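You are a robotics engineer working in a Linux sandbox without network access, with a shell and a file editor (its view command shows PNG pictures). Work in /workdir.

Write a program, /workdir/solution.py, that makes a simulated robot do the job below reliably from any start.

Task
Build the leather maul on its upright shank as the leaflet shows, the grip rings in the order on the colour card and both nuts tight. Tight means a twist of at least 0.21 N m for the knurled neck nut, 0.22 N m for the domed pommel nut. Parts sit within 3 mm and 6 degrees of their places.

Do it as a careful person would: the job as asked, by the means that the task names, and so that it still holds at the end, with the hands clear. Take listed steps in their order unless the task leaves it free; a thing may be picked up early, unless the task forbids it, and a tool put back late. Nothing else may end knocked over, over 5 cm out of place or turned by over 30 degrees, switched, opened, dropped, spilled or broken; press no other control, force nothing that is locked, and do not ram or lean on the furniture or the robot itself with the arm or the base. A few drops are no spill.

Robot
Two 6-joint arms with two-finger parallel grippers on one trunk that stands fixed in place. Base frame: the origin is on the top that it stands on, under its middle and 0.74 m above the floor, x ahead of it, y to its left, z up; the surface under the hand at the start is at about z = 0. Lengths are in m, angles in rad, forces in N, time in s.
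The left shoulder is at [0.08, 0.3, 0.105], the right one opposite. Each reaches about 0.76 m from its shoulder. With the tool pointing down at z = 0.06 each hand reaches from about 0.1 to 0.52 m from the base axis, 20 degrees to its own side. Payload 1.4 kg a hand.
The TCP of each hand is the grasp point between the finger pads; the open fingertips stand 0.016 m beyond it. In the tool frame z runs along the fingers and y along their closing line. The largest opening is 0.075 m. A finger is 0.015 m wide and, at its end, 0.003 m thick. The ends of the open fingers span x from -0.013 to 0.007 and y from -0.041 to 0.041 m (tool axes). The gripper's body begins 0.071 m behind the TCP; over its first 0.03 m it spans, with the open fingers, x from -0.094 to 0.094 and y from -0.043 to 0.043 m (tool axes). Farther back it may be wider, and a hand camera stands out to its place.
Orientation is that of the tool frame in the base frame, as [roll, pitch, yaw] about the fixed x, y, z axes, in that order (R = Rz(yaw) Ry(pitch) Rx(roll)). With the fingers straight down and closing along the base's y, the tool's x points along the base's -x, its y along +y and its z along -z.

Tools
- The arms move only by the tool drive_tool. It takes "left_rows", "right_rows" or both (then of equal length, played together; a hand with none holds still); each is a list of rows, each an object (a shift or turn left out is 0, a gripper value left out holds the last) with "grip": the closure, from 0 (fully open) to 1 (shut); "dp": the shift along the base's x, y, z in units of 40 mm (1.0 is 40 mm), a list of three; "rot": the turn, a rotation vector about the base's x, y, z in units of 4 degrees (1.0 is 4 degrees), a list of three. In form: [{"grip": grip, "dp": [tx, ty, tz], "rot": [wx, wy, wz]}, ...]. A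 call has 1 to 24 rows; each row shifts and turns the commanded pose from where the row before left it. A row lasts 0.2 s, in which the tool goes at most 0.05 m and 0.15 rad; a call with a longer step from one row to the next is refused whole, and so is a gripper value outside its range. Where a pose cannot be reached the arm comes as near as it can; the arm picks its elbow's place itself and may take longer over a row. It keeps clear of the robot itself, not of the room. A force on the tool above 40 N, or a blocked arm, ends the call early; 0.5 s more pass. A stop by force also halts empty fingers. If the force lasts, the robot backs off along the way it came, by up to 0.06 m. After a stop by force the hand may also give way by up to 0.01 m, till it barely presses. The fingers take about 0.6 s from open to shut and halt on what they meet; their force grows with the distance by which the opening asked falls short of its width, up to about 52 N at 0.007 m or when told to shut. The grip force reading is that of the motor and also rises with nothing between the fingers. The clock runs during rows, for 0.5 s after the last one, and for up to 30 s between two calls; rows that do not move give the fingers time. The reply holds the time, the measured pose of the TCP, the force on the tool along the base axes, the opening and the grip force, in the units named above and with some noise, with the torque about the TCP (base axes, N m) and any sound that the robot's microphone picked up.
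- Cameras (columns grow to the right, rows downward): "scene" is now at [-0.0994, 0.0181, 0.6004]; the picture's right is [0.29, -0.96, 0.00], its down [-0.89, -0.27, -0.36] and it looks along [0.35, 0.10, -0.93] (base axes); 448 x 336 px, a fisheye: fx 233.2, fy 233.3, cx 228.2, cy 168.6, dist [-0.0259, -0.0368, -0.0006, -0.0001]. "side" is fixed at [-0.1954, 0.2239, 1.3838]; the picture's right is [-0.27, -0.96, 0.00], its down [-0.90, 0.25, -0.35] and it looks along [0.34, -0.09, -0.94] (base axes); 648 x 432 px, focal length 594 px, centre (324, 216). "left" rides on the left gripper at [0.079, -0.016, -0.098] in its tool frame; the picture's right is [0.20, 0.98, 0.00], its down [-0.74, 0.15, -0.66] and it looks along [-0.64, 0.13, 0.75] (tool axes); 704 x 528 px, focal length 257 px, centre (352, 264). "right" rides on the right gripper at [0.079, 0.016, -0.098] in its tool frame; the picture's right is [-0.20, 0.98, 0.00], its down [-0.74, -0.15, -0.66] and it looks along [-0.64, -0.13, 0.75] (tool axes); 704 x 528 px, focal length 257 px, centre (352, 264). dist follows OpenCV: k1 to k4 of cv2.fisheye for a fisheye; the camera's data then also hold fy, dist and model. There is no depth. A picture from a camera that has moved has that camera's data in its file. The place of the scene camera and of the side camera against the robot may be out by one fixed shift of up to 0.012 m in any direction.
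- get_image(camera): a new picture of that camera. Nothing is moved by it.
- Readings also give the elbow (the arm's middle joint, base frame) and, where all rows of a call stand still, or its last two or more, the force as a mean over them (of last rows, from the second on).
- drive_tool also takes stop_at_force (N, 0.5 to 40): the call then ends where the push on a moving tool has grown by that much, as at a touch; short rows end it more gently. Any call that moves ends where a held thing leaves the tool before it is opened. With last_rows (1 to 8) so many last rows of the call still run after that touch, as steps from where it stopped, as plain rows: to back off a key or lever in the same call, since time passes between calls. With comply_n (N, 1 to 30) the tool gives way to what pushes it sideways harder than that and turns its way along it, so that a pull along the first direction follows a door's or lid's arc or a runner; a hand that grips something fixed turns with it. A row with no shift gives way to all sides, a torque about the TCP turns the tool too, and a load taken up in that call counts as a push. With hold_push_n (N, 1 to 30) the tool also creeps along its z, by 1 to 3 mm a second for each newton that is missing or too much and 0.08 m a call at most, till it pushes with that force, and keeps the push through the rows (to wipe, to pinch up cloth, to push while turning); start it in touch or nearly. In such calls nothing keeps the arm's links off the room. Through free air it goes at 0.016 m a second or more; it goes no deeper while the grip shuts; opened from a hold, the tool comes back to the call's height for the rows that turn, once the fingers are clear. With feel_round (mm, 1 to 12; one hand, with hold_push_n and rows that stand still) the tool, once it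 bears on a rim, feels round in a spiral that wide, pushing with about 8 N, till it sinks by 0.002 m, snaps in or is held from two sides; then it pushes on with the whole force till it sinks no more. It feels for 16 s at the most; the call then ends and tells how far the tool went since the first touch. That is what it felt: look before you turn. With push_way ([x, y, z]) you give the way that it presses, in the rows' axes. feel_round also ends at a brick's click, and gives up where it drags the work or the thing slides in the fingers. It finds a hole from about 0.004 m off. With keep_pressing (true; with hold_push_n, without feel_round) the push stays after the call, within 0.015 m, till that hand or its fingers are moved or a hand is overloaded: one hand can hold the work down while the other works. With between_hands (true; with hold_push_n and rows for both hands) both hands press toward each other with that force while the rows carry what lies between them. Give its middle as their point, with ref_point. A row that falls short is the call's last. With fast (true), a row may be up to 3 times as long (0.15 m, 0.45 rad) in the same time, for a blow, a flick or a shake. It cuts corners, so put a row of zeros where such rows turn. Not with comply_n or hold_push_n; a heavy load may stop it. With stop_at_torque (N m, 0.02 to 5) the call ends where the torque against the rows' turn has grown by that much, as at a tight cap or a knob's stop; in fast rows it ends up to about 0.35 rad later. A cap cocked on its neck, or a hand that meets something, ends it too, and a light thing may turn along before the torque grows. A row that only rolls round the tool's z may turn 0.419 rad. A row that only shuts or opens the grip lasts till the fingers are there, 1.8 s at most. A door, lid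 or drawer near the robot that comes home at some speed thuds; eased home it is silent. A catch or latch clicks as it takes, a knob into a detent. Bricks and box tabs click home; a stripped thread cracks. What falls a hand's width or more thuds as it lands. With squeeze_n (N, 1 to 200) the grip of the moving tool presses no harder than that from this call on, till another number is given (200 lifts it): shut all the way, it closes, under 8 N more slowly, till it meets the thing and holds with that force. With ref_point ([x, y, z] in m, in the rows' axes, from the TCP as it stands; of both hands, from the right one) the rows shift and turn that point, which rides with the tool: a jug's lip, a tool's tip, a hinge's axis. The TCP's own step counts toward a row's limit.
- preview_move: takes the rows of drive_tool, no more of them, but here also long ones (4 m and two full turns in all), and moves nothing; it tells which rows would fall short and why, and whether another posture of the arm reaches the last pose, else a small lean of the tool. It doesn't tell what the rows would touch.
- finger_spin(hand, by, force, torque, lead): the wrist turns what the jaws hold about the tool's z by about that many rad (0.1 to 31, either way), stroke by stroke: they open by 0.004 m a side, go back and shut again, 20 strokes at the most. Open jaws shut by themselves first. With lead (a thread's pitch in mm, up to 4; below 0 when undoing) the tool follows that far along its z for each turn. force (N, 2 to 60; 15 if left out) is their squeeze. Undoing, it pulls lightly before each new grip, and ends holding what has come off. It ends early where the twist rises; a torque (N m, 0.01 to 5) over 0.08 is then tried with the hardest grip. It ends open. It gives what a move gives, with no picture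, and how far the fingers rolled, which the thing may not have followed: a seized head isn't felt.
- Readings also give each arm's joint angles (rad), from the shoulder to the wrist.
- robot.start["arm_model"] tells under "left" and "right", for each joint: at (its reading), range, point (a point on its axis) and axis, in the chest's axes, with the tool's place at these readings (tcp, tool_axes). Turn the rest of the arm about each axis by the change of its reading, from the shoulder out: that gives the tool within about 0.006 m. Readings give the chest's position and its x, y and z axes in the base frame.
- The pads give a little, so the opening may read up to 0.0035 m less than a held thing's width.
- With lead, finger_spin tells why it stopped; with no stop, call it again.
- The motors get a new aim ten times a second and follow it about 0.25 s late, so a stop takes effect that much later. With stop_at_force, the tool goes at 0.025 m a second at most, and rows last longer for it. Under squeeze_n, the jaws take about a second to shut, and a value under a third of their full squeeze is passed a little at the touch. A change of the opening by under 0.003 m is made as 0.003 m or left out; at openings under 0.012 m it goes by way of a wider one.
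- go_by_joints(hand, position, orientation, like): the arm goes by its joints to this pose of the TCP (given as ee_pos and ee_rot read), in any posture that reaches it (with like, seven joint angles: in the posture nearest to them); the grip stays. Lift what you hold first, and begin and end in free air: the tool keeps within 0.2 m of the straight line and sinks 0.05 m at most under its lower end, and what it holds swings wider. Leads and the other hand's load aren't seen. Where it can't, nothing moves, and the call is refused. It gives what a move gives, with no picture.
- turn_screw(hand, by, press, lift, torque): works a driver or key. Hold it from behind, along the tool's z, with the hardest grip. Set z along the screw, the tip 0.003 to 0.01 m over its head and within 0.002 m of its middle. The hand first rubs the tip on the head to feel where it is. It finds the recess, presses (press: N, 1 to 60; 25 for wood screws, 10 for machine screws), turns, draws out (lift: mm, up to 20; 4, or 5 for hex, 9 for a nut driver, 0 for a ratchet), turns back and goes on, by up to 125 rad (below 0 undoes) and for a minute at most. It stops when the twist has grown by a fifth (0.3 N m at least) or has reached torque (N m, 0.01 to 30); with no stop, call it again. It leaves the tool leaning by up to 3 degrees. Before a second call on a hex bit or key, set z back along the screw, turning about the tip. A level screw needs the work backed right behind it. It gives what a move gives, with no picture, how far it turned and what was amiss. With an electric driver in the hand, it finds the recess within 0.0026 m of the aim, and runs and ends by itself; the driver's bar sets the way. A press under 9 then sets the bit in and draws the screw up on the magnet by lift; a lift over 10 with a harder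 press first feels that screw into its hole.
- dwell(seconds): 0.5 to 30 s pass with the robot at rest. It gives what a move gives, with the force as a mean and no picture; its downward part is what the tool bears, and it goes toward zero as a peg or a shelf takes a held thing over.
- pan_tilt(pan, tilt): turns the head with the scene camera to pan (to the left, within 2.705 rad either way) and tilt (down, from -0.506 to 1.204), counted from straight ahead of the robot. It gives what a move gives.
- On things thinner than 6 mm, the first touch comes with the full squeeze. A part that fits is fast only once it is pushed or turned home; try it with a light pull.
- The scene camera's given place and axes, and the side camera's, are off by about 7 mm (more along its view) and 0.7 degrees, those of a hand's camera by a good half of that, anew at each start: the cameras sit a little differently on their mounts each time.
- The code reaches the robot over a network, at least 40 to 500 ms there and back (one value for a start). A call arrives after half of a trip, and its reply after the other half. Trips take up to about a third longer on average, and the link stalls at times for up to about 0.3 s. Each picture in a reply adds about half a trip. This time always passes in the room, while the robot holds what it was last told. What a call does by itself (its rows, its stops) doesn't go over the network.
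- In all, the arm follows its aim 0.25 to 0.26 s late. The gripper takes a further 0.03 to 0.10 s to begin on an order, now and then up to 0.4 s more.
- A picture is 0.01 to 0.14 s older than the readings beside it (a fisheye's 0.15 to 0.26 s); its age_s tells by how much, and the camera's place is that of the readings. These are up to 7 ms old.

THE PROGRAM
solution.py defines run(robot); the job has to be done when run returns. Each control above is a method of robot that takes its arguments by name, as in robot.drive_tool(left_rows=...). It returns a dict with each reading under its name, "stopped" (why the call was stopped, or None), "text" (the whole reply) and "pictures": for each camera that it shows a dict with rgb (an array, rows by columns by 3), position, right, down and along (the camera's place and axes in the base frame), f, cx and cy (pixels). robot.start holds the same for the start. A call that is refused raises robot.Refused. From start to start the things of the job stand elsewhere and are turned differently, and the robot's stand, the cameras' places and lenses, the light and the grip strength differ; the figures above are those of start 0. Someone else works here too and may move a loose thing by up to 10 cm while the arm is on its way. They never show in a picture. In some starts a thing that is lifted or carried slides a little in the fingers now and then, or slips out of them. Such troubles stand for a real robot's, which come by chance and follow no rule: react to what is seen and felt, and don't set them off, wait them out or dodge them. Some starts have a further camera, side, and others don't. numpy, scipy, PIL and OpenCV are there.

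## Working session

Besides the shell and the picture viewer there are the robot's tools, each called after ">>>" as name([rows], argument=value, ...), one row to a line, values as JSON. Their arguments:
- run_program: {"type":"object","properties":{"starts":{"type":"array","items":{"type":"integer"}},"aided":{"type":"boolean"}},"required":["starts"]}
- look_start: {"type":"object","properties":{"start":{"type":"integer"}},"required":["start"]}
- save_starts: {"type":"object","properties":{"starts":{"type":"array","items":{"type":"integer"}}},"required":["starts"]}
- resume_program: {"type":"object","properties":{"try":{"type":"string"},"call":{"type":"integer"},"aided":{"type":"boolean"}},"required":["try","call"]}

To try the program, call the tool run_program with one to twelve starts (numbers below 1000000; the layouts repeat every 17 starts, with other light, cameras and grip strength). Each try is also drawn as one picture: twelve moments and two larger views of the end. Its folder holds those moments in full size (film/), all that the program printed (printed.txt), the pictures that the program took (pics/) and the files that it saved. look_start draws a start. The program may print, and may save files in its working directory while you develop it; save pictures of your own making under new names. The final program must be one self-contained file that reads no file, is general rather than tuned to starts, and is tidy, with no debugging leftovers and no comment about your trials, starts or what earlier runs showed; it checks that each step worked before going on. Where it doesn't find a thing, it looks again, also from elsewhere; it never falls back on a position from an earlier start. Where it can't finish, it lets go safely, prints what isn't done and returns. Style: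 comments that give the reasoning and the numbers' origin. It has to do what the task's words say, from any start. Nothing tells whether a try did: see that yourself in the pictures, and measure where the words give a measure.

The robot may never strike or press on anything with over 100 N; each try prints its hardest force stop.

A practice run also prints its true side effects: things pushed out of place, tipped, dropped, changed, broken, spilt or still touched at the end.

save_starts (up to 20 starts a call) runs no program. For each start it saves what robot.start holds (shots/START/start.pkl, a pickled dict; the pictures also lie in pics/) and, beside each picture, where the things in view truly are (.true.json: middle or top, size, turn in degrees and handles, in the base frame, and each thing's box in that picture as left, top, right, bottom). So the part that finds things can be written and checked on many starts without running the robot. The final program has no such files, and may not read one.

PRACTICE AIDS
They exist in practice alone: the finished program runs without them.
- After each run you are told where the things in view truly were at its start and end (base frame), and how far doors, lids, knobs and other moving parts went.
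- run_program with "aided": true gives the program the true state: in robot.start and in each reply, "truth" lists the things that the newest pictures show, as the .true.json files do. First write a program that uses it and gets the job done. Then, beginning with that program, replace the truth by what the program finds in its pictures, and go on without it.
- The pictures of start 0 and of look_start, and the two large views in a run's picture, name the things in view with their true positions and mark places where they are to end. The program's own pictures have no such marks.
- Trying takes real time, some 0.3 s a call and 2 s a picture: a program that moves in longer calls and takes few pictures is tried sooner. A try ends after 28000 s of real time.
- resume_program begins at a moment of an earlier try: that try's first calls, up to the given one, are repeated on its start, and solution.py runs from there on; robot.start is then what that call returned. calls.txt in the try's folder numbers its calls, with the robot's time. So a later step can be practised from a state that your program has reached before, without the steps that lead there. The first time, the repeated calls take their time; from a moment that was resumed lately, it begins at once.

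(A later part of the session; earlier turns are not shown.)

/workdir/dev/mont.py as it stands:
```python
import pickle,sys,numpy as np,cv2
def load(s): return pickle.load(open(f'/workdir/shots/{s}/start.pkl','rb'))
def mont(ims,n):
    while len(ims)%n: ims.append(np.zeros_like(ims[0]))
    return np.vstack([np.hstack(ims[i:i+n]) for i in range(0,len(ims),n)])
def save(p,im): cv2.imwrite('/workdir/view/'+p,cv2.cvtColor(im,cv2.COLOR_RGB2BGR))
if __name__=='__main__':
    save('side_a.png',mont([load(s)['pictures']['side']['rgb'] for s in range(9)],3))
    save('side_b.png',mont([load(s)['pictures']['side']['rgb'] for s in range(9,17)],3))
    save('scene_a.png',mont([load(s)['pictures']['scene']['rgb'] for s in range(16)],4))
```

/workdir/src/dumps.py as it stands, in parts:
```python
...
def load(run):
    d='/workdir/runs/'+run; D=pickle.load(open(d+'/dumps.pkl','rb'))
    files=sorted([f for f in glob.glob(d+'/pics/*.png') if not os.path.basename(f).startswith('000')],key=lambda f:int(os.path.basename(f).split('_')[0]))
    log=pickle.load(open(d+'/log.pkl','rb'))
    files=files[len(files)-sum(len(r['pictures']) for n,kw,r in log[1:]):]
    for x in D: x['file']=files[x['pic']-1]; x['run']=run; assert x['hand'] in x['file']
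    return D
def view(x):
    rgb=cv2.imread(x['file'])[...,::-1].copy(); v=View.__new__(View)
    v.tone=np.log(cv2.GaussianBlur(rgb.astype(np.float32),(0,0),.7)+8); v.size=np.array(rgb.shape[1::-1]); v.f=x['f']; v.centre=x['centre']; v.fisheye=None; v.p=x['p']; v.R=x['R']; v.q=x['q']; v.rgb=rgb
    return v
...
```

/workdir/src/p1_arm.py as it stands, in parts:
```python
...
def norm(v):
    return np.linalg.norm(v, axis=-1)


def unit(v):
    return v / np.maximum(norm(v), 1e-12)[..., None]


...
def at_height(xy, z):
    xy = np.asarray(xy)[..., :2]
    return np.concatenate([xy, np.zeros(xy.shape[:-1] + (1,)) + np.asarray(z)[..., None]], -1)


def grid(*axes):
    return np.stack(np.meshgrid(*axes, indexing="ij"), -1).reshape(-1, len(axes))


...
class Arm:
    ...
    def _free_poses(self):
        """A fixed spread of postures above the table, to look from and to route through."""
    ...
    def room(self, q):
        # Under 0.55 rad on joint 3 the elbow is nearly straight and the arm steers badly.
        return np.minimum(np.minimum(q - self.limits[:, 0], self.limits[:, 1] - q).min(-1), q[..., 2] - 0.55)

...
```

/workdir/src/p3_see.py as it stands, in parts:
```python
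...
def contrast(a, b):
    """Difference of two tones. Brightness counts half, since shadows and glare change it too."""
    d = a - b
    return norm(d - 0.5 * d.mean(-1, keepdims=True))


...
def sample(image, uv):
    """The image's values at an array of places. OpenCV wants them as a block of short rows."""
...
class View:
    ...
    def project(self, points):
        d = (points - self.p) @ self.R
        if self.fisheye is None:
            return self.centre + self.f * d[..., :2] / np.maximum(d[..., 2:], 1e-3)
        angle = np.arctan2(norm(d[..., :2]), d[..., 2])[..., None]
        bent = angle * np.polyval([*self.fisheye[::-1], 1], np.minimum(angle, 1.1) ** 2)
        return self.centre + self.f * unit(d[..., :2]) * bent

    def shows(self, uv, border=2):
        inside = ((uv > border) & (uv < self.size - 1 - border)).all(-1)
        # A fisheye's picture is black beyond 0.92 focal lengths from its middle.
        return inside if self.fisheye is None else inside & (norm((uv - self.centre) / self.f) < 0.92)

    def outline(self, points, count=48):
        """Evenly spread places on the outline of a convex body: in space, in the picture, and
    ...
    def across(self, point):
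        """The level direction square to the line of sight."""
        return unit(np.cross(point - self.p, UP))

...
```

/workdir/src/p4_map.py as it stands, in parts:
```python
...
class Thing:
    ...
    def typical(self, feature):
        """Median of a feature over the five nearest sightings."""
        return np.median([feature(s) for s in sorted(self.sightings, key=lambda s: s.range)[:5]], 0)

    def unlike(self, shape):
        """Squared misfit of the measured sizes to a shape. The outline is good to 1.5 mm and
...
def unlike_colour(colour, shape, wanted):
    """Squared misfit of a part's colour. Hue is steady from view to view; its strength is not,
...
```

View /workdir/view/a.png

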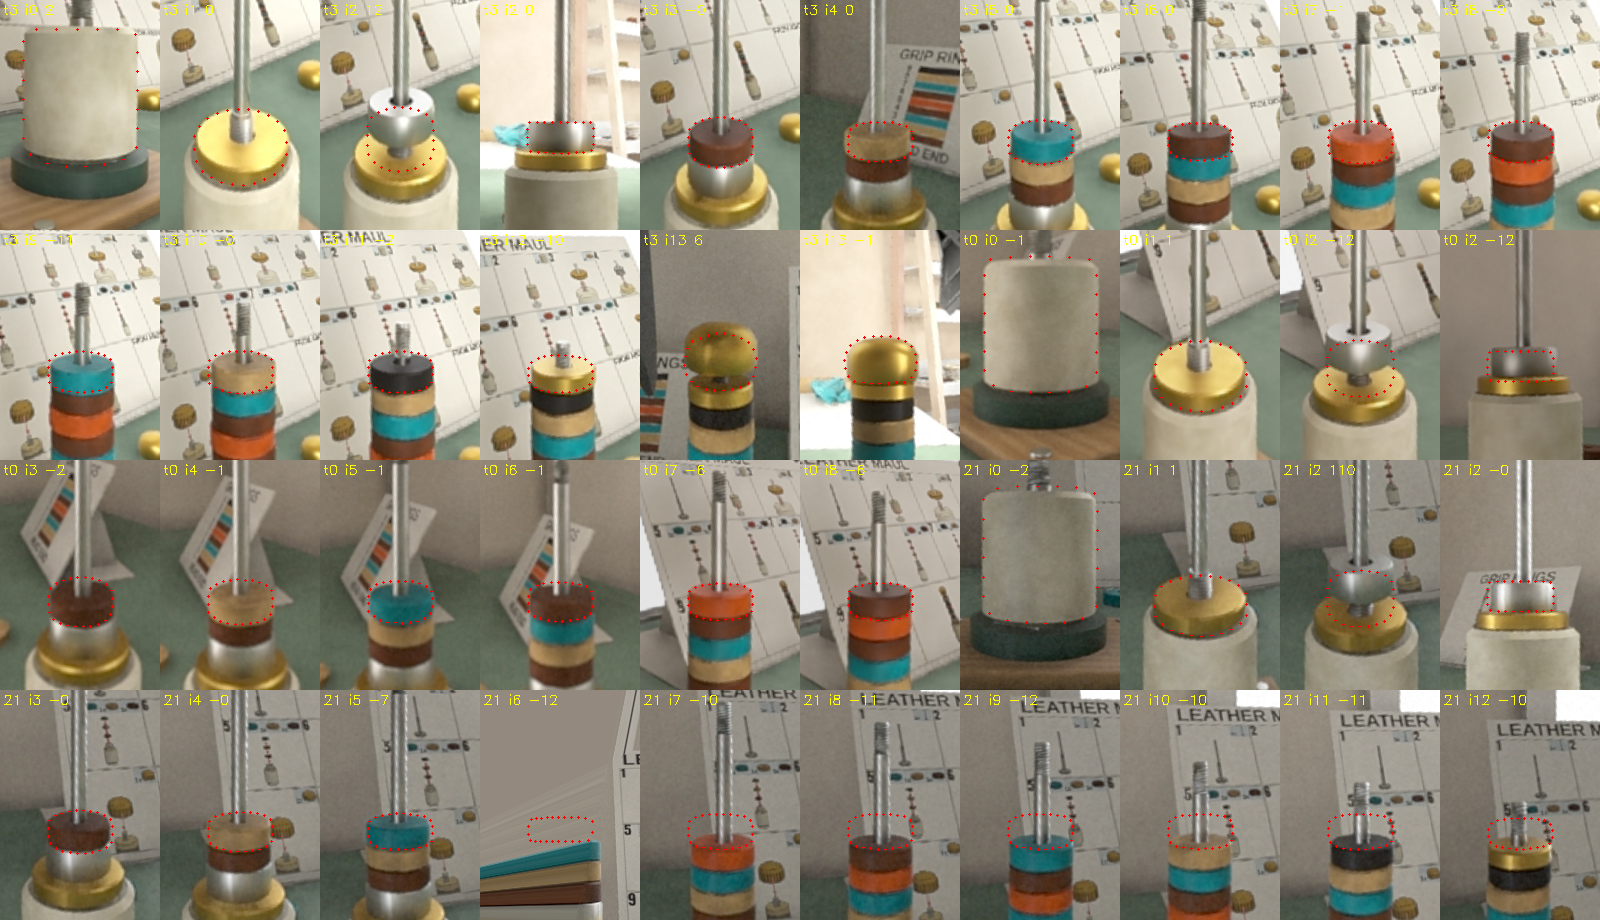

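```bash
cd /workdir/src; export OMP_NUM_THREADS=1; cat > t20.py <<'E'
from dumps import *
def presence(v,xy,i,lo=-.003,hi=.003):
    shape=ORDER[i]; c=at_height(xy,SEATS[i]+shape.middle); a=v.across(c)
    rim,uv,n=v.outline(c+shape.points,96)
    keep=v.shows(uv)&(abs((rim-c)@a)>.007)&(n@unit(v.project(c+.001*UP)-v.project(c))>-.3)
    shifts=grid(np.arange(-.003,.0031,.0005),np.arange(lo,hi+1e-4,.0005))
    uv=v.project(rim[keep]+(shifts@[a,UP])[:,None]); n=n[keep]
    i1,o1,i2,o2=(sample(v.tone,uv+k*n) for k in(-1.2,1.2,-3.5,3.5))
    e=np.tanh(contrast(i1,o1)/.2); w=np.tanh(contrast(i2,o2)/.2)
    s=np.minimum(e,w).mean(1); s2=(np.minimum(e,w)*np.exp(-contrast(i1,i2)/.4)).mean(1)
    return s.max(),s2.max(),shifts[s2.argmax(),1]*1e3
for run in sys.argv[1:]:
    P=[];N=[];I=[]
    for x in load(run):
        if x['kind']!='seat': continue
        v=view(x); i=x['index']; I.append(i); P.append(presence(v,x['xy'],i,hi=.012 if i in(2,13) else .003)); N.append(presence(v,x['xy'],min(i+1,13),hi=.012 if i+1 in(2,13) else .003))
    print(run); print('   ',' '.join(f'{i:4d}' for i in I))
    for nm,A,k in(('P',P,0),('N',N,0),('P',P,1),('N',N,1),('z',P,2)): print(nm,' ',' '.join(f'{a[k]:4.2f}' if k<2 else f'{a[k]:4.1f}' for a in A))
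E
python3 t20.py 020_start3 021_start0 021_start19 021_start21
```

```text
020_start3
       0    1    2    2    3    4    5    6    7    8    9   10   11   12   13   13
P   0.73 0.98 0.72 0.90 0.96 0.85 0.99 0.98 0.99 0.98 1.00 0.94 1.00 0.83 0.95 0.97
N   0.19 0.39 0.76 0.15 0.35 0.54 0.55 0.37 0.52 0.30 0.19 0.25 0.21 0.31 0.76 0.97
P   0.64 0.71 0.63 0.75 0.71 0.65 0.54 0.58 0.58 0.64 0.57 0.75 0.67 0.55 0.60 0.54
N   0.17 0.31 0.66 0.13 0.31 0.35 0.32 0.27 0.28 0.21 0.14 0.20 0.16 0.25 0.48 0.54
z    1.5 -0.5 10.5 -0.5 -1.0 -0.5 -0.5  0.0 -1.5 -1.0 -2.0 -1.0 -1.5 -1.0  5.0 -1.5
021_start0
       0    1    2    2    3    4    5    6    7    8
P   0.87 0.98 0.54 0.73 0.98 0.90 0.99 0.87 0.97 0.94
N   0.16 0.41 0.54 0.24 0.59 0.68 0.80 0.65 0.29 0.31
P   0.81 0.68 0.46 0.65 0.64 0.71 0.55 0.66 0.51 0.57
N   0.15 0.32 0.46 0.21 0.39 0.52 0.54 0.43 0.20 0.25
z   -1.0 -1.0 11.0  2.0 -2.0 -2.0 -3.0 -2.0  0.0  0.0
021_start19
       0    1    2    2    3    4    5    6    7    8    9
P   0.87 0.93 0.88 0.83 0.43 0.63 0.55 0.55 0.38 0.62 0.28
N   0.31 0.56 0.90 0.20 0.30 0.54 0.58 0.52 0.21 0.15 0.16
P   0.79 0.63 0.69 0.74 0.28 0.50 0.43 0.40 0.23 0.29 0.20
N   0.26 0.38 0.74 0.18 0.24 0.38 0.27 0.34 0.18 0.14 0.14
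z   -2.5  2.0  6.5  0.0 -3.0  1.5 -0.5  2.5  2.5 -2.5 -3.0
021_start21
       0    1    2    2    3    4    5    6    7    8    9   10   11   12
P   0.73 0.96 0.58 0.67 0.97 0.84 0.98  nan 0.27 0.32 0.35 0.36 0.36 0.46
N   0.12 0.44 0.55 0.33 0.54 0.23 0.34  nan 0.29 0.34 0.41 0.40 0.42 0.31
P   0.63 0.65 0.49 0.57 0.64 0.64 0.53  nan 0.23 0.26 0.28 0.29 0.26 0.38
N   0.11 0.34 0.47 0.26 0.45 0.19 0.30  nan 0.25 0.27 0.31 0.31 0.33 0.24
z   -1.5 -0.5 10.5 -1.0 -0.5 -0.5 -1.0 -3.0  1.5  1.5 -1.5 -1.5 -0.5  2.0/workdir/src/t20.py:10: RuntimeWarning: Mean of empty slice.
  s=np.minimum(e,w).mean(1); s2=(np.minimum(e,w)*np.exp(-contrast(i1,i2)/.4)).mean(1)
numpy/_core/_methods.py:136: RuntimeWarning: invalid value encountered in divide
  ret = um.true_divide(
```

```bash
cd /workdir/src; export OMP_NUM_THREADS=1; cat > t20.py <<'E'
from dumps import *
def stack_top(v,xy,i,shape):
    c=at_height(xy,SEATS[i]+shape.middle); a=v.across(c)
    rim,uv,n=v.outline(c+shape.points,128)
    up=n@unit(v.project(c+.001*UP)-v.project(c)); side=(rim-c)@a
    rises=np.arange(-.016,.0301,.0005); offs=np.arange(-.006,.0061,.0005)
    shifts=grid(offs,rises)
    uv=v.project(rim+(shifts@[a,UP])[:,None])
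    i1,o1,i2,o2=(sample(v.tone,uv+k*n) for k in(-1.2,1.2,-3,3))
    e=(np.tanh(np.minimum(contrast(i1,o1),contrast(i2,o2))/.2)*v.shows(uv)).reshape(len(offs),len(rises),-1)
    top=e[...,(up>.5)&(abs(side)>.006)].mean(-1); L=e[...,(abs(up)<.5)&(side>0)].mean(-1); R=e[...,(abs(up)<.5)&(side<0)].mean(-1)
    sides=np.sqrt(L*R); k=round(min(shape.height,.012)/.0005)
    above=np.pad(sides[:,k:],((0,0),(0,k)),'edge')
    s=np.sqrt(top*sides)-.5*above
    j=np.unravel_index(s.argmax(),s.shape); return rises[j[1]]*1e3,s.max(),s[:,abs(rises-rises[j[1]])>.005].max()
for run in sys.argv[1:]:
    P=[];N=[];I=[]
    for x in load(run):
        if x['kind']!='seat': continue
        v=view(x); i=x['index']; I.append(i); P.append(stack_top(v,x['xy'],i,ORDER[i]))
    print(run,'\n  ',' '.join(f'{i:5d}' for i in I))
    for nm,A,k in(('z',P,0),('s',P,1),('2',P,2)): print(nm,'',' '.join(f'{a[k]:5.2f}' if k else f'{a[k]:5.1f}' for a in A))
E
python3 t20.py 020_start3 021_start0 021_start19 021_start21 2>/dev/null
```

```text
020_start3 
       0     1     2     2     3     4     5     6     7     8     9    10    11    12    13    13
z    1.5   1.5  11.0   0.5   0.5   0.5   1.0   1.0  -0.5   0.5  -0.5   0.0   0.0  -0.5   7.0  -0.5
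s   0.42  0.69  0.56  0.84  0.82  0.65  0.81  0.89  0.88  0.91  0.92  0.84  0.92  0.76  0.84  0.91
2   0.26  0.45  0.52  0.53  0.45  0.52  0.60  0.70  0.68  0.63  0.60  0.50  0.61  0.62  0.54  0.69
021_start0 
       0     1     2     2     3     4     5     6     7     8
z   -1.0   1.5 -12.5 -10.5  -0.5  21.0  -0.5  -1.0   0.5   0.5
s   0.47  0.72  0.53  0.70  0.72  0.61  0.73  0.62  0.91  0.88
2   0.10  0.45  0.42  0.65  0.51  0.58  0.68  0.59  0.67  0.74
021_start19 
       0     1     2     2     3     4     5     6     7     8     9
z   -2.0   5.5   7.0   0.0  -6.5 -11.0  -9.5 -10.0  -9.5 -15.0 -16.0
s   0.46  0.58  0.70  0.72  0.74  0.80  0.80  0.87  0.89  0.82  0.61
2   0.22  0.38  0.51  0.62  0.47  0.52  0.51  0.34  0.55  0.52  0.57
021_start21 
       0     1     2     2     3     4     5     6     7     8     9    10    11    12
z   -1.5   1.0   8.5 -14.0   0.0   0.0  -0.5 -16.0 -10.0 -10.5 -10.5 -10.0 -10.5  -9.5
s   0.42  0.68  0.49  0.60  0.74  0.76  0.88  0.00  0.87  0.87  0.86  0.68  0.88  0.75
2   0.13  0.42  0.47  0.55  0.53  0.44  0.63  0.00  0.58  0.54  0.53  0.49  0.56  0.60
```

```bash
cd /workdir/src; export OMP_NUM_THREADS=1; cat > ck.py <<'E'
import sys,glob,pickle
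import p7_job,dev_note
from p7_job import *
def cks(run): return sorted(glob.glob(f'/workdir/runs/{run}/ck_*.pkl'),key=lambda p:int(p.split('_')[-1][:-4]))
def get(path,poses=False):
    dev_note.G.update(vars(p7_job)); dev_note.G['robot']=None
    b=dev_note.U(open(path,'rb')).load()
    if poses:
        for a in b.room.arms: a.poses=a._free_poses()
    return b
E
cat > t21.py <<'E'
from ck import *
kinds=[0,1,2,3,4,5,7,11,12,13]; nm='head wide neck brown tan teal orange black small pommel'.split()
for run in sys.argv[1:]:
    b=get(cks(run)[0]); r=b.room; print(run,len(r.things))
    for t in r.things:
        if not t.sightings: print('hint',t.xy); continue
        col=t.typical(lambda s:s.colour)-r.white
        c=np.array([t.unlike(ORDER[k])+unlike_colour(col,ORDER[k],r.colours[k]) for k in kinds]); o=c.argsort()
        print(f'  {nm[o[0]]}:{c[o[0]]:.0f}/{nm[o[1]]}:{c[o[1]]:.0f}({len(t.sightings)})',end='')
    print()
E
python3 t21.py 021_start0 021_start19 021_start21; cat > moved.py <<'E'
import sys,pickle,numpy as np
for run in sys.argv[1:]:
    log=pickle.load(open(f'/workdir/runs/{run}/log.pkl','rb')); seen=[]; print(run)
    for i,(n,kw,r) in enumerate(log):
        for t in r.get('truth') or []:
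            c=np.array(t['centre'])
            if c[2]<t['size'][2]/2+.002 and not any(np.linalg.norm(c-s)<.012 for s in seen):
                seen.append(c)
                if i>55: print('  ',i,t['name'],c,t['tilt'])
E
python3 moved.py 020_start3 021_start0 021_start19 021_start21
```

```text
021_start0 14
  black:1/small:4(7)  neck:1/small:10(6)  pommel:1/small:5(5)  orange:2/brown:37(5)  brown:2/orange:3(5)  brown:3/orange:5(4)  teal:1/head:54(9)  small:2/tan:13(4)  teal:1/head:54(4)  tan:0/small:2(8)  tan:1/small:3(6)  orange:3/brown:3(10)  head:0/neck:28(3)  wide:1/pommel:21(2)
021_start19 14
  black:2/small:4(10)  neck:2/small:14(5)  brown:1/orange:4(8)  pommel:0/small:6(9)  orange:1/brown:27(4)  brown:1/orange:5(7)  brown:3/orange:5(5)  head:0/neck:25(5)  teal:1/head:54(4)  teal:3/head:55(10)  small:2/tan:11(4)  tan:0/small:1(5)  wide:0/pommel:23(6)  tan:1/small:2(9)
021_start21 14
  pommel:1/small:6(4)  brown:2/orange:3(6)  small:1/tan:10(10)  teal:1/head:54(10)  teal:1/head:54(11)  tan:1/small:2(9)  neck:1/small:10(8)  brown:1/orange:3(11)  black:3/small:6(2)  head:1/neck:27(5)  wide:2/pommel:19(3)  brown:7/orange:7(6)  orange:3/brown:41(2)  tan:1/small:2(1)
020_start3
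021_start0
   115 knurled neck nut [ 0.211 -0.245  0.007] 0
021_start19
   166 wide brass washer [0.324 0.141 0.004] 0
   358 leather grip ring [0.33  0.102 0.005] 180
   561 leather grip ring [0.222 0.04  0.005] 1
   666 leather grip ring [0.216 0.085 0.005] 180
021_start21
   406 leather grip ring [0.242 0.038 0.005] 0
   601 domed pommel nut [0.367 0.342 0.011] 0
```

```bash
cd /workdir/src; export OMP_NUM_THREADS=1; cat t13.py; cat t3.py | head -20
```

```text
from data import *
from p4_map import *
import t3,dev_note
for run in RUNS:
    m=t3.survey(run); start,P,T=load(run); A={a.hand:a for a in m.arms}; t=[t for t in T if t['name']=='colour card']
    m.card=Sign(t[0]['centre'][:2],(t[0]['yaw']+90)*DEG,CARD_SIZE); best=[]
    for p in P[3:]:
        v=View(p,A[p['cam']],m.table_colour); uv=v.project(m.card.face(np.array([-.03,.05,-.03,.05]),np.array([.02,.02,.14,.14])))
        if v.shows(uv).all() and (m.card.face(0,.08)-v.p)@v.R[:,2]>.05: best.append((norm(uv[0]-uv[2]),v,p))
    dev_note.QUIET[0]=True
    for l,v,p in sorted(best,key=lambda b:-b[0])[:5]:
        ok=m.read_card(v); print('   ',round(l),dev_note.NOTES[-1][:(30 if not ok else 250)])
        if ok: break
    if m.colours:
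        ch=m.assign(0); name={id(a):b['name'] for a,b in t3.OUT[run][1]}
        print('   ',m.costs.round(1),[SH.get(name.get(id(c))) is s for c,s in zip(ch,ORDER)].count(True),'white',m.white)
        print('   ',np.array([c.typical(lambda s:s.colour)-m.white for c in ch[3:12] if c]).round(2).tolist())
from data import *
from p4_map import *
import copy
OUT={}
def survey(run,verbose=False):
    start,P,T=load(run); m=Map(start); A={a.hand:a for a in m.arms}; v=View(P[2]); m.table_colour=v.table_colour
    p,s=best_pose([v],plate_template(PLATE,.008),grid(np.arange(.12,.55,.008),np.arange(-.5,.51,.008),np.arange(-90,90,15)*DEG)); m.plate=Box(p[:2],p[2],PLATE)
    m.add_overview(v); n0=len(m.things); t=time.time(); ns=[]
    q0={a:a.q.copy() for a in m.arms}
    for p in P[3:]:
        for a in m.arms: a.read(p['st'])
        v=View(p,A[p['cam']],m.table_colour); nl=len(m.landmarks); seen=m.add_look(v); ns.append(f"{len(seen)}"+'+'*(len(m.landmarks)-nl))
    for a in m.arms: pp=[p for p in P if p['cam']==a.hand]; m.add_fingers(View(dict(pp[0],rgb=np.median([p['rgb'] for p in pp],0)),a,m.table_colour))
    TT=[t_ for t_ in T if t_['name'] in SH and 'shank' not in t_['name']]; X=np.array([t_['centre'][:2] for t_ in TT])
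    Y=np.array([t_.xy for t_ in m.things]); d=cdist(Y,X); j=d.argmin(1); ok=(d.min(1)<.035)&np.array([len(t_.sightings)>0 for t_ in m.things])
    e=Y[ok]-X[j[ok]]; c=X[j[ok]]-X[j[ok]].mean(0); em=e.mean(0); e=e-em; w=(c[:,0]*e[:,1]-c[:,1]*e[:,0]).sum()/(c**2).sum(); e-=w*c[:,::-1]*[-1,1]; sc=(c*e).sum()/(c**2).sum()
    offs=np.array([norm(s.xy-t_.xy) for t_ in m.landmarks for s in t_.sightings])*1e3
    print(run,'hints',n0,' '.join(ns),f'| {time.time()-t:.0f}s found {len(set(j[ok]))} of {len(m.things)} shift',em*1e3,f'turn {w/DEG:.1f} scale {sc*100:.2f}% rms {np.sqrt((e**2).mean())*1e3:.2f} mm {np.median(offs):.2f} {np.percentile(offs,95):.2f}',[len(f) for f in m.fingers.values()])
    print('    wrong',[(SH[TT[k]['name']].name,t_.shape.name,len(t_.sightings)) for t_,k,o in zip(m.things,j,ok) if o and SH[TT[k]['name']] is not t_.shape],'false',[(t_.xy.round(2).tolist(),len(t_.sightings)) for t_,o,dd in zip(m.things,ok,d.min(1)) if dd>.035])
    m2=copy.deepcopy(m)
```

```bash
cd /workdir/src; ls; cat build.py; cat p1_arm.py p2_room.py
```

```text
__pycache__
build.py
chk1.py
ck.py
collect.py
data.py
dev_note.py
dry.py
dumps.py
guard.py
moved.py
p1_arm.py
p2_room.py
p3_see.py
p4_map.py
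p5_move.py
p6_look.py
p7_job.py
sub.py
t1.py
t10.py
t11.py
t12.py
t13.py
t14.py
t15.py
t16.py
t17.py
t18.py
t19.py
t2.py
t20.py
t21.py
t3.py
t4.py
t5.py
t6.py
t7.py
t8.py
t9.py
"""python3 build.py [dev]: concatenate the sections into solution.py"""
import sys,glob,os
os.chdir('/workdir/src'); dev=len(sys.argv)>1
out=open('p0_head.txt').read() if os.path.exists('p0_head.txt') else ''
for f in sorted(glob.glob('p[1-9]_*.py')):
    L=[l for l in open(f).read().split('\n') if not l.endswith('# build') and (dev or not l.endswith('# dev'))]
    out+='\n'.join(L).rstrip('\n')+'\n'
if dev:
    out=out.replace('from dev_note import','import sys; sys.path.insert(0,"/workdir/src")\nfrom dev_note import',1)+'\nimport dev_note\nrun=dev_note.logged(run,globals())\n'
    out=out.replace('print(f"Trying again','note("TROUBLE",trouble); print(f"Trying again').replace('print(f"Stopped','note("STOPPED",trouble); print(f"Stopped')
else:
    while '\n\n\n\n' in out: out=out.replace('\n\n\n\n','\n\n\n')
open('/workdir/solution.py','w').write(out); compile(out,'s','exec'); print(len(out.split('\n')),'lines')
import cv2
import numpy as np
from scipy.ndimage import maximum_filter
from scipy.optimize import linear_sum_assignment
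from scipy.spatial.distance import cdist
from scipy.spatial.transform import Rotation

UP = np.array([0.0, 0.0, 1.0])
DEG = np.pi / 180
from dev_note import note, checkpoint, dump, dump_seat, true_state, true_nut  # dev


class Trouble(Exception):
    """A step that did not work; the text says which."""


# ---------------------------------------------------------------------------- geometry

def norm(v):
    return np.linalg.norm(v, axis=-1)


def unit(v):
    return v / np.maximum(norm(v), 1e-12)[..., None]


def rot(vector):
    return Rotation.from_rotvec(vector).as_matrix()


def rotvec(R):
    return Rotation.from_matrix(R).as_rotvec()


def turn(axis, angle):
    """Rotations about x, y or z (0, 1, 2) for an array of angles."""
    i, j = (axis + 1) % 3, (axis + 2) % 3
    R = np.zeros(np.shape(angle) + (3, 3))
    R[..., axis, axis] = 1
    R[..., i, i] = R[..., j, j] = np.cos(angle)
    R[..., j, i] = np.sin(angle)
    R[..., i, j] = -R[..., j, i]
    return R


def aim(yaw, pitch):
    """Tool axes with the closing line level and the fingers `pitch` up from straight down,
    leaning toward the compass direction `yaw`."""
    return turn(2, yaw) @ turn(1, np.pi - pitch)


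def at_height(xy, z):
    xy = np.asarray(xy)[..., :2]
    return np.concatenate([xy, np.zeros(xy.shape[:-1] + (1,)) + np.asarray(z)[..., None]], -1)


def grid(*axes):
    return np.stack(np.meshgrid(*axes, indexing="ij"), -1).reshape(-1, len(axes))


def picture_pose(picture):
    axes = np.array([picture["right"], picture["down"], picture["along"]]).T
    return np.array(picture["position"], float), Rotation.from_matrix(axes).as_matrix()


# ---------------------------------------------------------------------------- one arm

# Balls that cover the gripper, as x, y, z, radius in tool axes: the data sheet's spans, and
# the fingers' taper as the hand's own camera shows it. A finger's y counts from its pad.
FINGER_BALLS = np.array([[-0.003, 0.002, 0.010, 0.009], [-0.005, 0.004, -0.006, 0.012],
                         [-0.012, 0.008, -0.028, 0.017], [-0.008, 0.013, -0.058, 0.019],
                         [-0.045, 0.013, -0.058, 0.024]])
BODY_BALLS = np.array([[-0.019, 0.022, -0.092, 0.028], [-0.019, -0.022, -0.092, 0.028],
                       [-0.069, 0.022, -0.092, 0.028], [-0.069, -0.022, -0.092, 0.028],
                       [-0.044, 0.0, -0.125, 0.036], [-0.044, 0.0, -0.170, 0.055]])
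FULL_GAP = 0.075
# Corners of the last 36 mm of a finger, from its outline in the hand's own pictures.
FINGER_END = np.array([[5.2, 0.5, 16], [5.2, 3.5, 16], [-7.4, 0.5, 16], [-7.4, 3.5, 16],
                       [-8.2, 0.5, -20], [6.1, 0.5, -20], [6.1, 8.6, -20]]) / 1000


class Arm:
    """Kinematics of one arm, as read and as it truly stands.

    Joint angles q always mean readings. The true pose differs from the read one by degrees
    and centimetres; `errors` describes that and is estimated from the arm's own pictures:
    6 joint offsets, sag per N m of joints 2 to 4, shift (3) and tilt (2) of the foot, and
    shift (3) and turn (3) of the camera on its mount. USUAL and SPREAD are the mean and the
    scatter that such fits give for this make of arm; its foot leans back by a degree.
    """

    USUAL = np.r_[np.zeros(6), 0.06 * DEG, np.zeros(6), -1 * DEG, np.zeros(6)]
    SPREAD = np.r_[np.array([0.7, 1.2, 1.2, 3, 1.5, 3, 0.05, 0.15, 0.35]) * DEG, 0.015, 0.008, 0.006,
                   [0.45 * DEG] * 2, [0.004] * 3, [0.35 * DEG] * 3]
    AXES = (2, 1, 1, 1, 0, 2)

    def __init__(self, start, hand):
        self.hand = hand
        self.errors = self.USUAL
        self.load = None
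        self._measure(start["arm_model"][hand], np.array(start["chest position"]))
        self.read(start)
        p, R = self.fk(self.q)
        eye, eye_axes = picture_pose(start["pictures"][hand])
        self.eye, self.eye_axes = R.T @ (eye - p), R.T @ eye_axes
        self.poses = self._free_poses()

    def _measure(self, model, chest):
        """Link vectors, from the maker's model turned back to where the arm stands straight up."""
        used = [i for i, axis in enumerate(model["axis"]) if np.any(axis)]
        axes, points = unit(np.array(model["axis"])[used]), np.array(model["point"])[used] + chest
        tcp = np.array(model["tcp"]) + chest
        straight = np.array([0, 0, 0, 0, np.pi / 2, 0])
        for i in reversed(range(6)):
            R = rot(axes[i] * (straight[i] - model["at"][used[i]]))
            tcp = points[i] + R @ (tcp - points[i])
            points[i + 1:] = points[i] + (points[i + 1:] - points[i]) @ R.T
            axes[i + 1:] = axes[i + 1:] @ R.T
        sign = np.sign(axes[range(6), self.AXES])
        self.limits = np.sort((np.array(model["range"])[used] - straight[:, None]) * sign[:, None])
        wrist = [points[5, 0], 0, points[4, 2]]
        nodes = np.array([points[0] * [1, 1, 0], *points[1:4], wrist, wrist, tcp])
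        nodes[:, 1] = points[0, 1]
        self.foot, self.links = nodes[0], np.diff(nodes, axis=0)

    def _free_poses(self):
        """A fixed spread of postures above the table, to look from and to route through."""
        low = [0.10, -110 * DEG, 0.10, -70 * DEG, -15 * DEG, -20 * DEG]
        high = [0.45, 110 * DEG, 0.40, 70 * DEG, 65 * DEG, 20 * DEG]
        reach, bearing, z, yaw, pitch, roll = np.random.default_rng(0).uniform(low, high, (30000, 6)).T
        p = self.foot + np.c_[reach * np.cos(bearing), reach * np.sin(bearing), z]
        q, room = self.ik(p, aim(bearing + yaw, pitch) @ turn(2, roll))
        # Nothing is known of the room beside and behind the table, so the hand stays over it.
        return q[(room > 0.12) & (abs(p[:, 1]) < 0.52) & (p[:, 0] > 0.08)]

    def read(self, reply):
        R = Rotation.from_euler("xyz", reply[self.hand + "_ee_rot"]).as_matrix()
        self.q = self.ik(np.array(reply[self.hand + "_ee_pos"]), R)[0]
        self.gap = reply[self.hand + "_finger_gap"]
        self.force = np.array(reply[self.hand + "_force"])
        self.torque = np.array(reply[self.hand + "_wrist_torque"])

    def _chain(self, q):
        """Places of foot, joints and TCP, and the tool's axes."""
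        R, points = np.eye(3), [self.foot + np.zeros(q.shape[:-1] + (3,))]
        for i, axis in enumerate(self.AXES):
            R = R @ turn(axis, q[..., i])
            points.append(points[-1] + R @ self.links[i])
        return np.stack(points, -2), R

    def fk(self, q):
        points, R = self._chain(q)
        return points[..., -1, :], R

    def ik(self, p, R):
        """Elbow-up joint angles, and the room (rad) left to the nearest limit."""
        wrist = p - R @ self.links[5] - self.foot
        q1 = np.arctan2(wrist[..., 1], wrist[..., 0])
        M = turn(2, -q1) @ R
        lean = np.arctan2(M[..., 0, 2], M[..., 2, 2]) % (2 * np.pi)
        q5 = -np.arcsin(np.clip(M[..., 1, 2], -1, 1))
        q6 = np.arctan2(M[..., 1, 0], M[..., 1, 1])
        x = norm(wrist[..., :2]) - self.links[0, 0] - self.links[3, 2] * np.sin(lean)
        z = wrist[..., 2] - self.links[0, 2] - self.links[3, 2] * np.cos(lean)
        a, b = norm(self.links[1:3])
        bend = np.arccos(np.clip((x * x + z * z - a * a - b * b) / (2 * a * b), -1, 1))
        q2 = np.arctan2(x, z) - np.arctan2(b * np.sin(bend), a + b * np.cos(bend))
        q3 = bend - np.arctan2(self.links[2, 0], self.links[2, 2])
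        q = np.stack([q1, q2, q3, lean - q2 - q3, q5, q6], -1)
        return q, self.room(q)

    def room(self, q):
        # Under 0.55 rad on joint 3 the elbow is nearly straight and the arm steers badly.
        return np.minimum(np.minimum(q - self.limits[:, 0], self.limits[:, 1] - q).min(-1), q[..., 2] - 0.55)

    def _bend(self, q, errors):
        """True joint angles less read ones. Weights (N m at full lever) are rough guesses for an
        arm of this size; the estimated sag makes up for them."""
        hand = 1.3 * np.sin(q[..., 1:4].sum(-1))
        forearm = 4.8 * np.sin(q[..., 1:3].sum(-1) + np.arctan2(self.links[2, 0], self.links[2, 2]))
        upper_arm = 8.0 * np.sin(q[..., 1])
        bend = np.zeros(q.shape) + errors[:6]
        bend[..., 1:4] += errors[6:9] * np.stack([hand + forearm + upper_arm, hand + forearm, hand], -1)
        return bend

    def skeleton(self, q, errors=None):
        errors = self.errors if errors is None else errors
        points, R = self._chain(q + self._bend(q, errors))
        tilt = rot([*errors[12:14], 0])
        return self.foot + errors[9:12] + (points - self.foot) @ tilt.T, tilt @ R

    def tool(self, q=None, errors=None):
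        """Where the TCP truly is, and the tool's true axes."""
        points, R = self.skeleton(self.q if q is None else q, errors)
        return points[..., -1, :], R

    def camera(self, q=None, errors=None):
        errors = self.errors if errors is None else errors
        p, R = self.tool(q, errors)
        return p + R @ (self.eye + errors[14:17]), R @ rot(errors[17:20]) @ self.eye_axes

    def solve(self, p, R):
        """Readings at which the tool truly stands at p, R, and their room."""
        tilt = rot([*self.errors[12:14], 0])
        true, room = self.ik(self.foot + (p - self.foot - self.errors[9:12]) @ tilt, tilt.T @ R)
        q = true - self._bend(true - self._bend(true, self.errors), self.errors)
        return q, np.minimum(room + 0.1, self.room(q))

    def frames(self, q, points):
        """Whether the camera at each posture has each point in the part of its picture that the
        fingers leave free, and the lines from the camera to the points."""
        eye, axes = self.camera(q)
        rays = points - eye[..., None, :]
        local = rays @ axes
        across, down = np.moveaxis(local[..., :2] / np.maximum(local[..., 2:], 1e-3), -1, 0)
        return (abs(across) < 1.2) & (down > -0.88) & (down < np.where(abs(across) > 0.7, 0, -0.3)), rays

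    def finger(self, side):
        """Corners of a finger's end (side 1 or -1) in tool axes."""
        return (FINGER_END + [0, self.gap / 2, 0]) * [1, side, 1]

    def hand_balls(self, gap):
        """Fingers first, then body, camera and what is carried."""
        finger = FINGER_BALLS + [0, gap / 2, 0, 0]
        balls = [finger, finger * [1, -1, 1, 1], BODY_BALLS, [[*self.eye, 0.024]]]
        if self.load:
            balls.append([[*self.load.centre, self.load.shape.bulk]])
        return np.concatenate(balls)

    def balls(self, q=None, gap=None):
        """Centres and radii of balls that cover the hand and then, five each, forearm and upper arm."""
        points, R = self.skeleton(self.q if q is None else q)
        hand = self.hand_balls(self.gap if gap is None else gap)
        along = np.linspace(1, 0.2, 5)[:, None]
        centres = [points[..., 6:, :] + hand[:, :3] @ np.swapaxes(R, -1, -2)]
        centres += [points[..., [i], :] * (1 - along) + points[..., [i + 1], :] * along for i in (2, 1)]
        return np.concatenate(centres, -2), np.r_[hand[:, 3], [0.045] * 10]
from p1_arm import *  # build


# ---------------------------------------------------------------------------- the things

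class Shape:
    """A turned part, given by the radius of the bore in its top face and by its outline as
    (radius, height) pairs, all in mm."""

    def __init__(self, name, bore, *outline):
        self.name, self.bore = name, bore / 1000
        self.profile = np.array(outline) / 1000
        self.radius, self.height = self.profile.max(0)
        self.middle = self.height / 2
        # Fingertips go almost down to the table, but take the tall head above its middle.
        self.hold = 0.003 if self.height < 0.03 else 0.04
        self.bulk = np.hypot(self.radius, self.height / 2)
        angle = np.linspace(0, 2 * np.pi, 48, endpoint=False)
        self.points = np.array([[r * np.cos(a), r * np.sin(a), z - self.middle]
                                for r, z in self.profile for a in angle])


# Sizes of the kit, measured in calibrated pictures.
HEAD = Shape("head", 6.2, (25, 0), (28, 3), (28, 57), (25, 60))
WIDE_WASHER = Shape("wide washer", 6, (22, 0), (23, 1), (23, 7), (22, 8))
NECK_NUT = Shape("neck nut", 5.6, (15.5, 0), (16.3, 1), (16.3, 13), (15.5, 14))
RING = Shape("ring", 4.2, (15, 0), (16, 1), (16, 9), (15, 10))
SMALL_WASHER = Shape("small washer", 4.2, (15, 0), (16, 1), (16, 7), (15, 8))
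POMMEL = Shape("pommel nut", 0, (14, 0), (17, 4), (18, 10), (17, 15), (14, 19), (7, 22))
# The leaflet's order, from the bottom up.
ORDER = [HEAD, WIDE_WASHER, NECK_NUT] + [RING] * 9 + [SMALL_WASHER, POMMEL]
PLATE = np.array([0.09, 0.12, 0.008])    # the board under the socket
SOCKET_TOP = 0.020
SEATS = SOCKET_TOP + np.cumsum([0] + [shape.height for shape in ORDER])
TIP = 0.211                              # height of the shank's upper end
ROD = 0.004                              # radius of its upper half
LEAN = 30 * DEG                          # card and leaflet lean back by this


class Box:
    """An upright box. `size` is along its heading, across it, and up."""

    def __init__(self, xy, yaw, size):
        self.xy, self.yaw, self.size = np.array(xy, float), yaw, np.array(size)

    def local(self, points):
        return (points - at_height(self.xy, 0)) @ turn(2, self.yaw)

    def distance(self, points):
        return norm(np.maximum(abs(self.local(points)) - self.size * [0.5, 0.5, 1], 0))


class Sign(Box):
    """Card or leaflet: a sheet that leans back over its foot and faces against its heading."""

    def distance(self, points):
        x, _, z = np.moveaxis(self.local(points), -1, 0)
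        return np.maximum(super().distance(points), z * np.sin(LEAN) - (x + self.size[0] / 2) * np.cos(LEAN))

    def face(self, right, up):
        """Points of the sheet, counted from the middle of its lower edge."""
        local = np.stack(np.broadcast_arrays(up * np.sin(LEAN) - self.size[0] / 2, -right, up * np.cos(LEAN)), -1)
        return at_height(self.xy, 0) + local @ turn(2, self.yaw).T


CARD_SIZE = (0.100, 0.200, 0.135)
LEAFLET_SIZE = (0.193, 0.420, 0.265)
# The card's nine colour stripes, from number 1 at the head end: 0.064 wide, 0.01 high.
STRIPES = 0.0305 + 0.01137 * np.arange(9)
STRIPE_MIDDLE = 0.004


class Room:
    """What is known to stand on the table, and how far points are from it."""

    def __init__(self, start):
        self.arms = [Arm(start, hand) for hand in ("left", "right")]
        self.things = []
        self.card = self.leaflet = self.plate = None
        self.base_plates = [Box(arm.foot[:2], 0, (0.072, 0.2, 0.006)) for arm in self.arms]
        self.built = SOCKET_TOP           # how high the shank is filled
        # Until the survey is done, the head's camera and each arm can be 25 mm out.
        self.doubt = 0.04

    def other(self, arm):
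        return self.arms[arm is self.arms[0]]

    def posts(self, skip=None):
        """Upright cylinders as x, y, radius, top."""
        posts = [(-0.02, 0, 0.06, 0.25), (-0.07, 0, 0.06, 0.7)]      # the head's mast leans back
        posts += [(*thing.xy, thing.shape.radius, thing.shape.height) for thing in self.things if thing is not skip]
        if self.plate and skip is not self.plate:
            # Socket and head, the grip, and the rod with the 3 mm that it can lean.
            posts += [(*self.plate.xy, 0.033, min(self.built, 0.088)), (*self.plate.xy, 0.019, self.built),
                      (*self.plate.xy, ROD + 0.003, TIP)]
        return np.array(posts)

    def distance(self, points, skip=None):
        """Distance to all but the table top and the arms."""
        posts = self.posts(skip)
        nearest = cylinder_distance(points, posts)
        return np.minimum(nearest, self.box_distance(points))

    def box_distance(self, points):
        boxes = (self.card, self.leaflet, self.plate, *self.base_plates)
        return np.min([box.distance(points) for box in boxes if box], 0)

    def arm_distance(self, points, arm):
        centres, radii = arm.balls()
        nearest = (cdist(points.reshape(-1, 3), centres) - radii).min(1).reshape(points.shape[:-1])
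        return np.minimum(nearest, self.base_distance(points, arm))

    @staticmethod
    def base_distance(points, arm):
        return cylinder_distance(points, np.array([[*arm.foot[:2], 0.05, 0.15]]))

    def clearance(self, arm, q, gap=None, touching=None, alone=False):
        """Free space around the arm at postures q. With `touching`, fingers and load may meet
        that thing and the table; with `alone`, the other arm is taken to be out of the way."""
        centres, radii = arm.balls(q, gap)
        hand = len(radii) - 10
        free = np.minimum(self.distance(centres) - self.doubt, centres[..., 2])
        if touching:
            working = list(range(2 * len(FINGER_BALLS))) + [hand - 1] * bool(arm.load)
            free[..., working] = self.distance(centres[..., working, :], touching)
        if not alone:
            free = np.minimum(free, self.arm_distance(centres, self.other(arm)))
        upper_arm = norm(centres[..., :hand, None, :] - centres[..., None, -5:, :]).min(-1) - 0.035
        own = np.minimum(upper_arm, self.base_distance(centres[..., :hand, :], arm))
        free[..., :hand] = np.minimum(free[..., :hand], own)
        return (free - radii).min(-1)

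    def in_sight(self, arm, q, points, stop_short=0.035):
        """Whether the camera of the arm at posture q has a free line to each point."""
        eye = arm.camera(q)[0]
        rays = points - eye
        samples = eye + np.linspace(0.02, norm(rays) - stop_short, 40)[..., None] * unit(rays)
        free = np.minimum(self.distance(samples), self.arm_distance(samples, self.other(arm)))
        return np.minimum(free, self.base_distance(samples, arm)).min(0) > 0


def cylinder_distance(points, posts):
    flat = points.reshape(-1, 3)
    beside = np.maximum(cdist(flat[:, :2], posts[:, :2]) - posts[:, 2], 0)
    above = np.maximum(flat[:, 2:] - posts[:, 3], 0)
    return np.sqrt((beside * beside + above * above).min(1)).reshape(points.shape[:-1])
```

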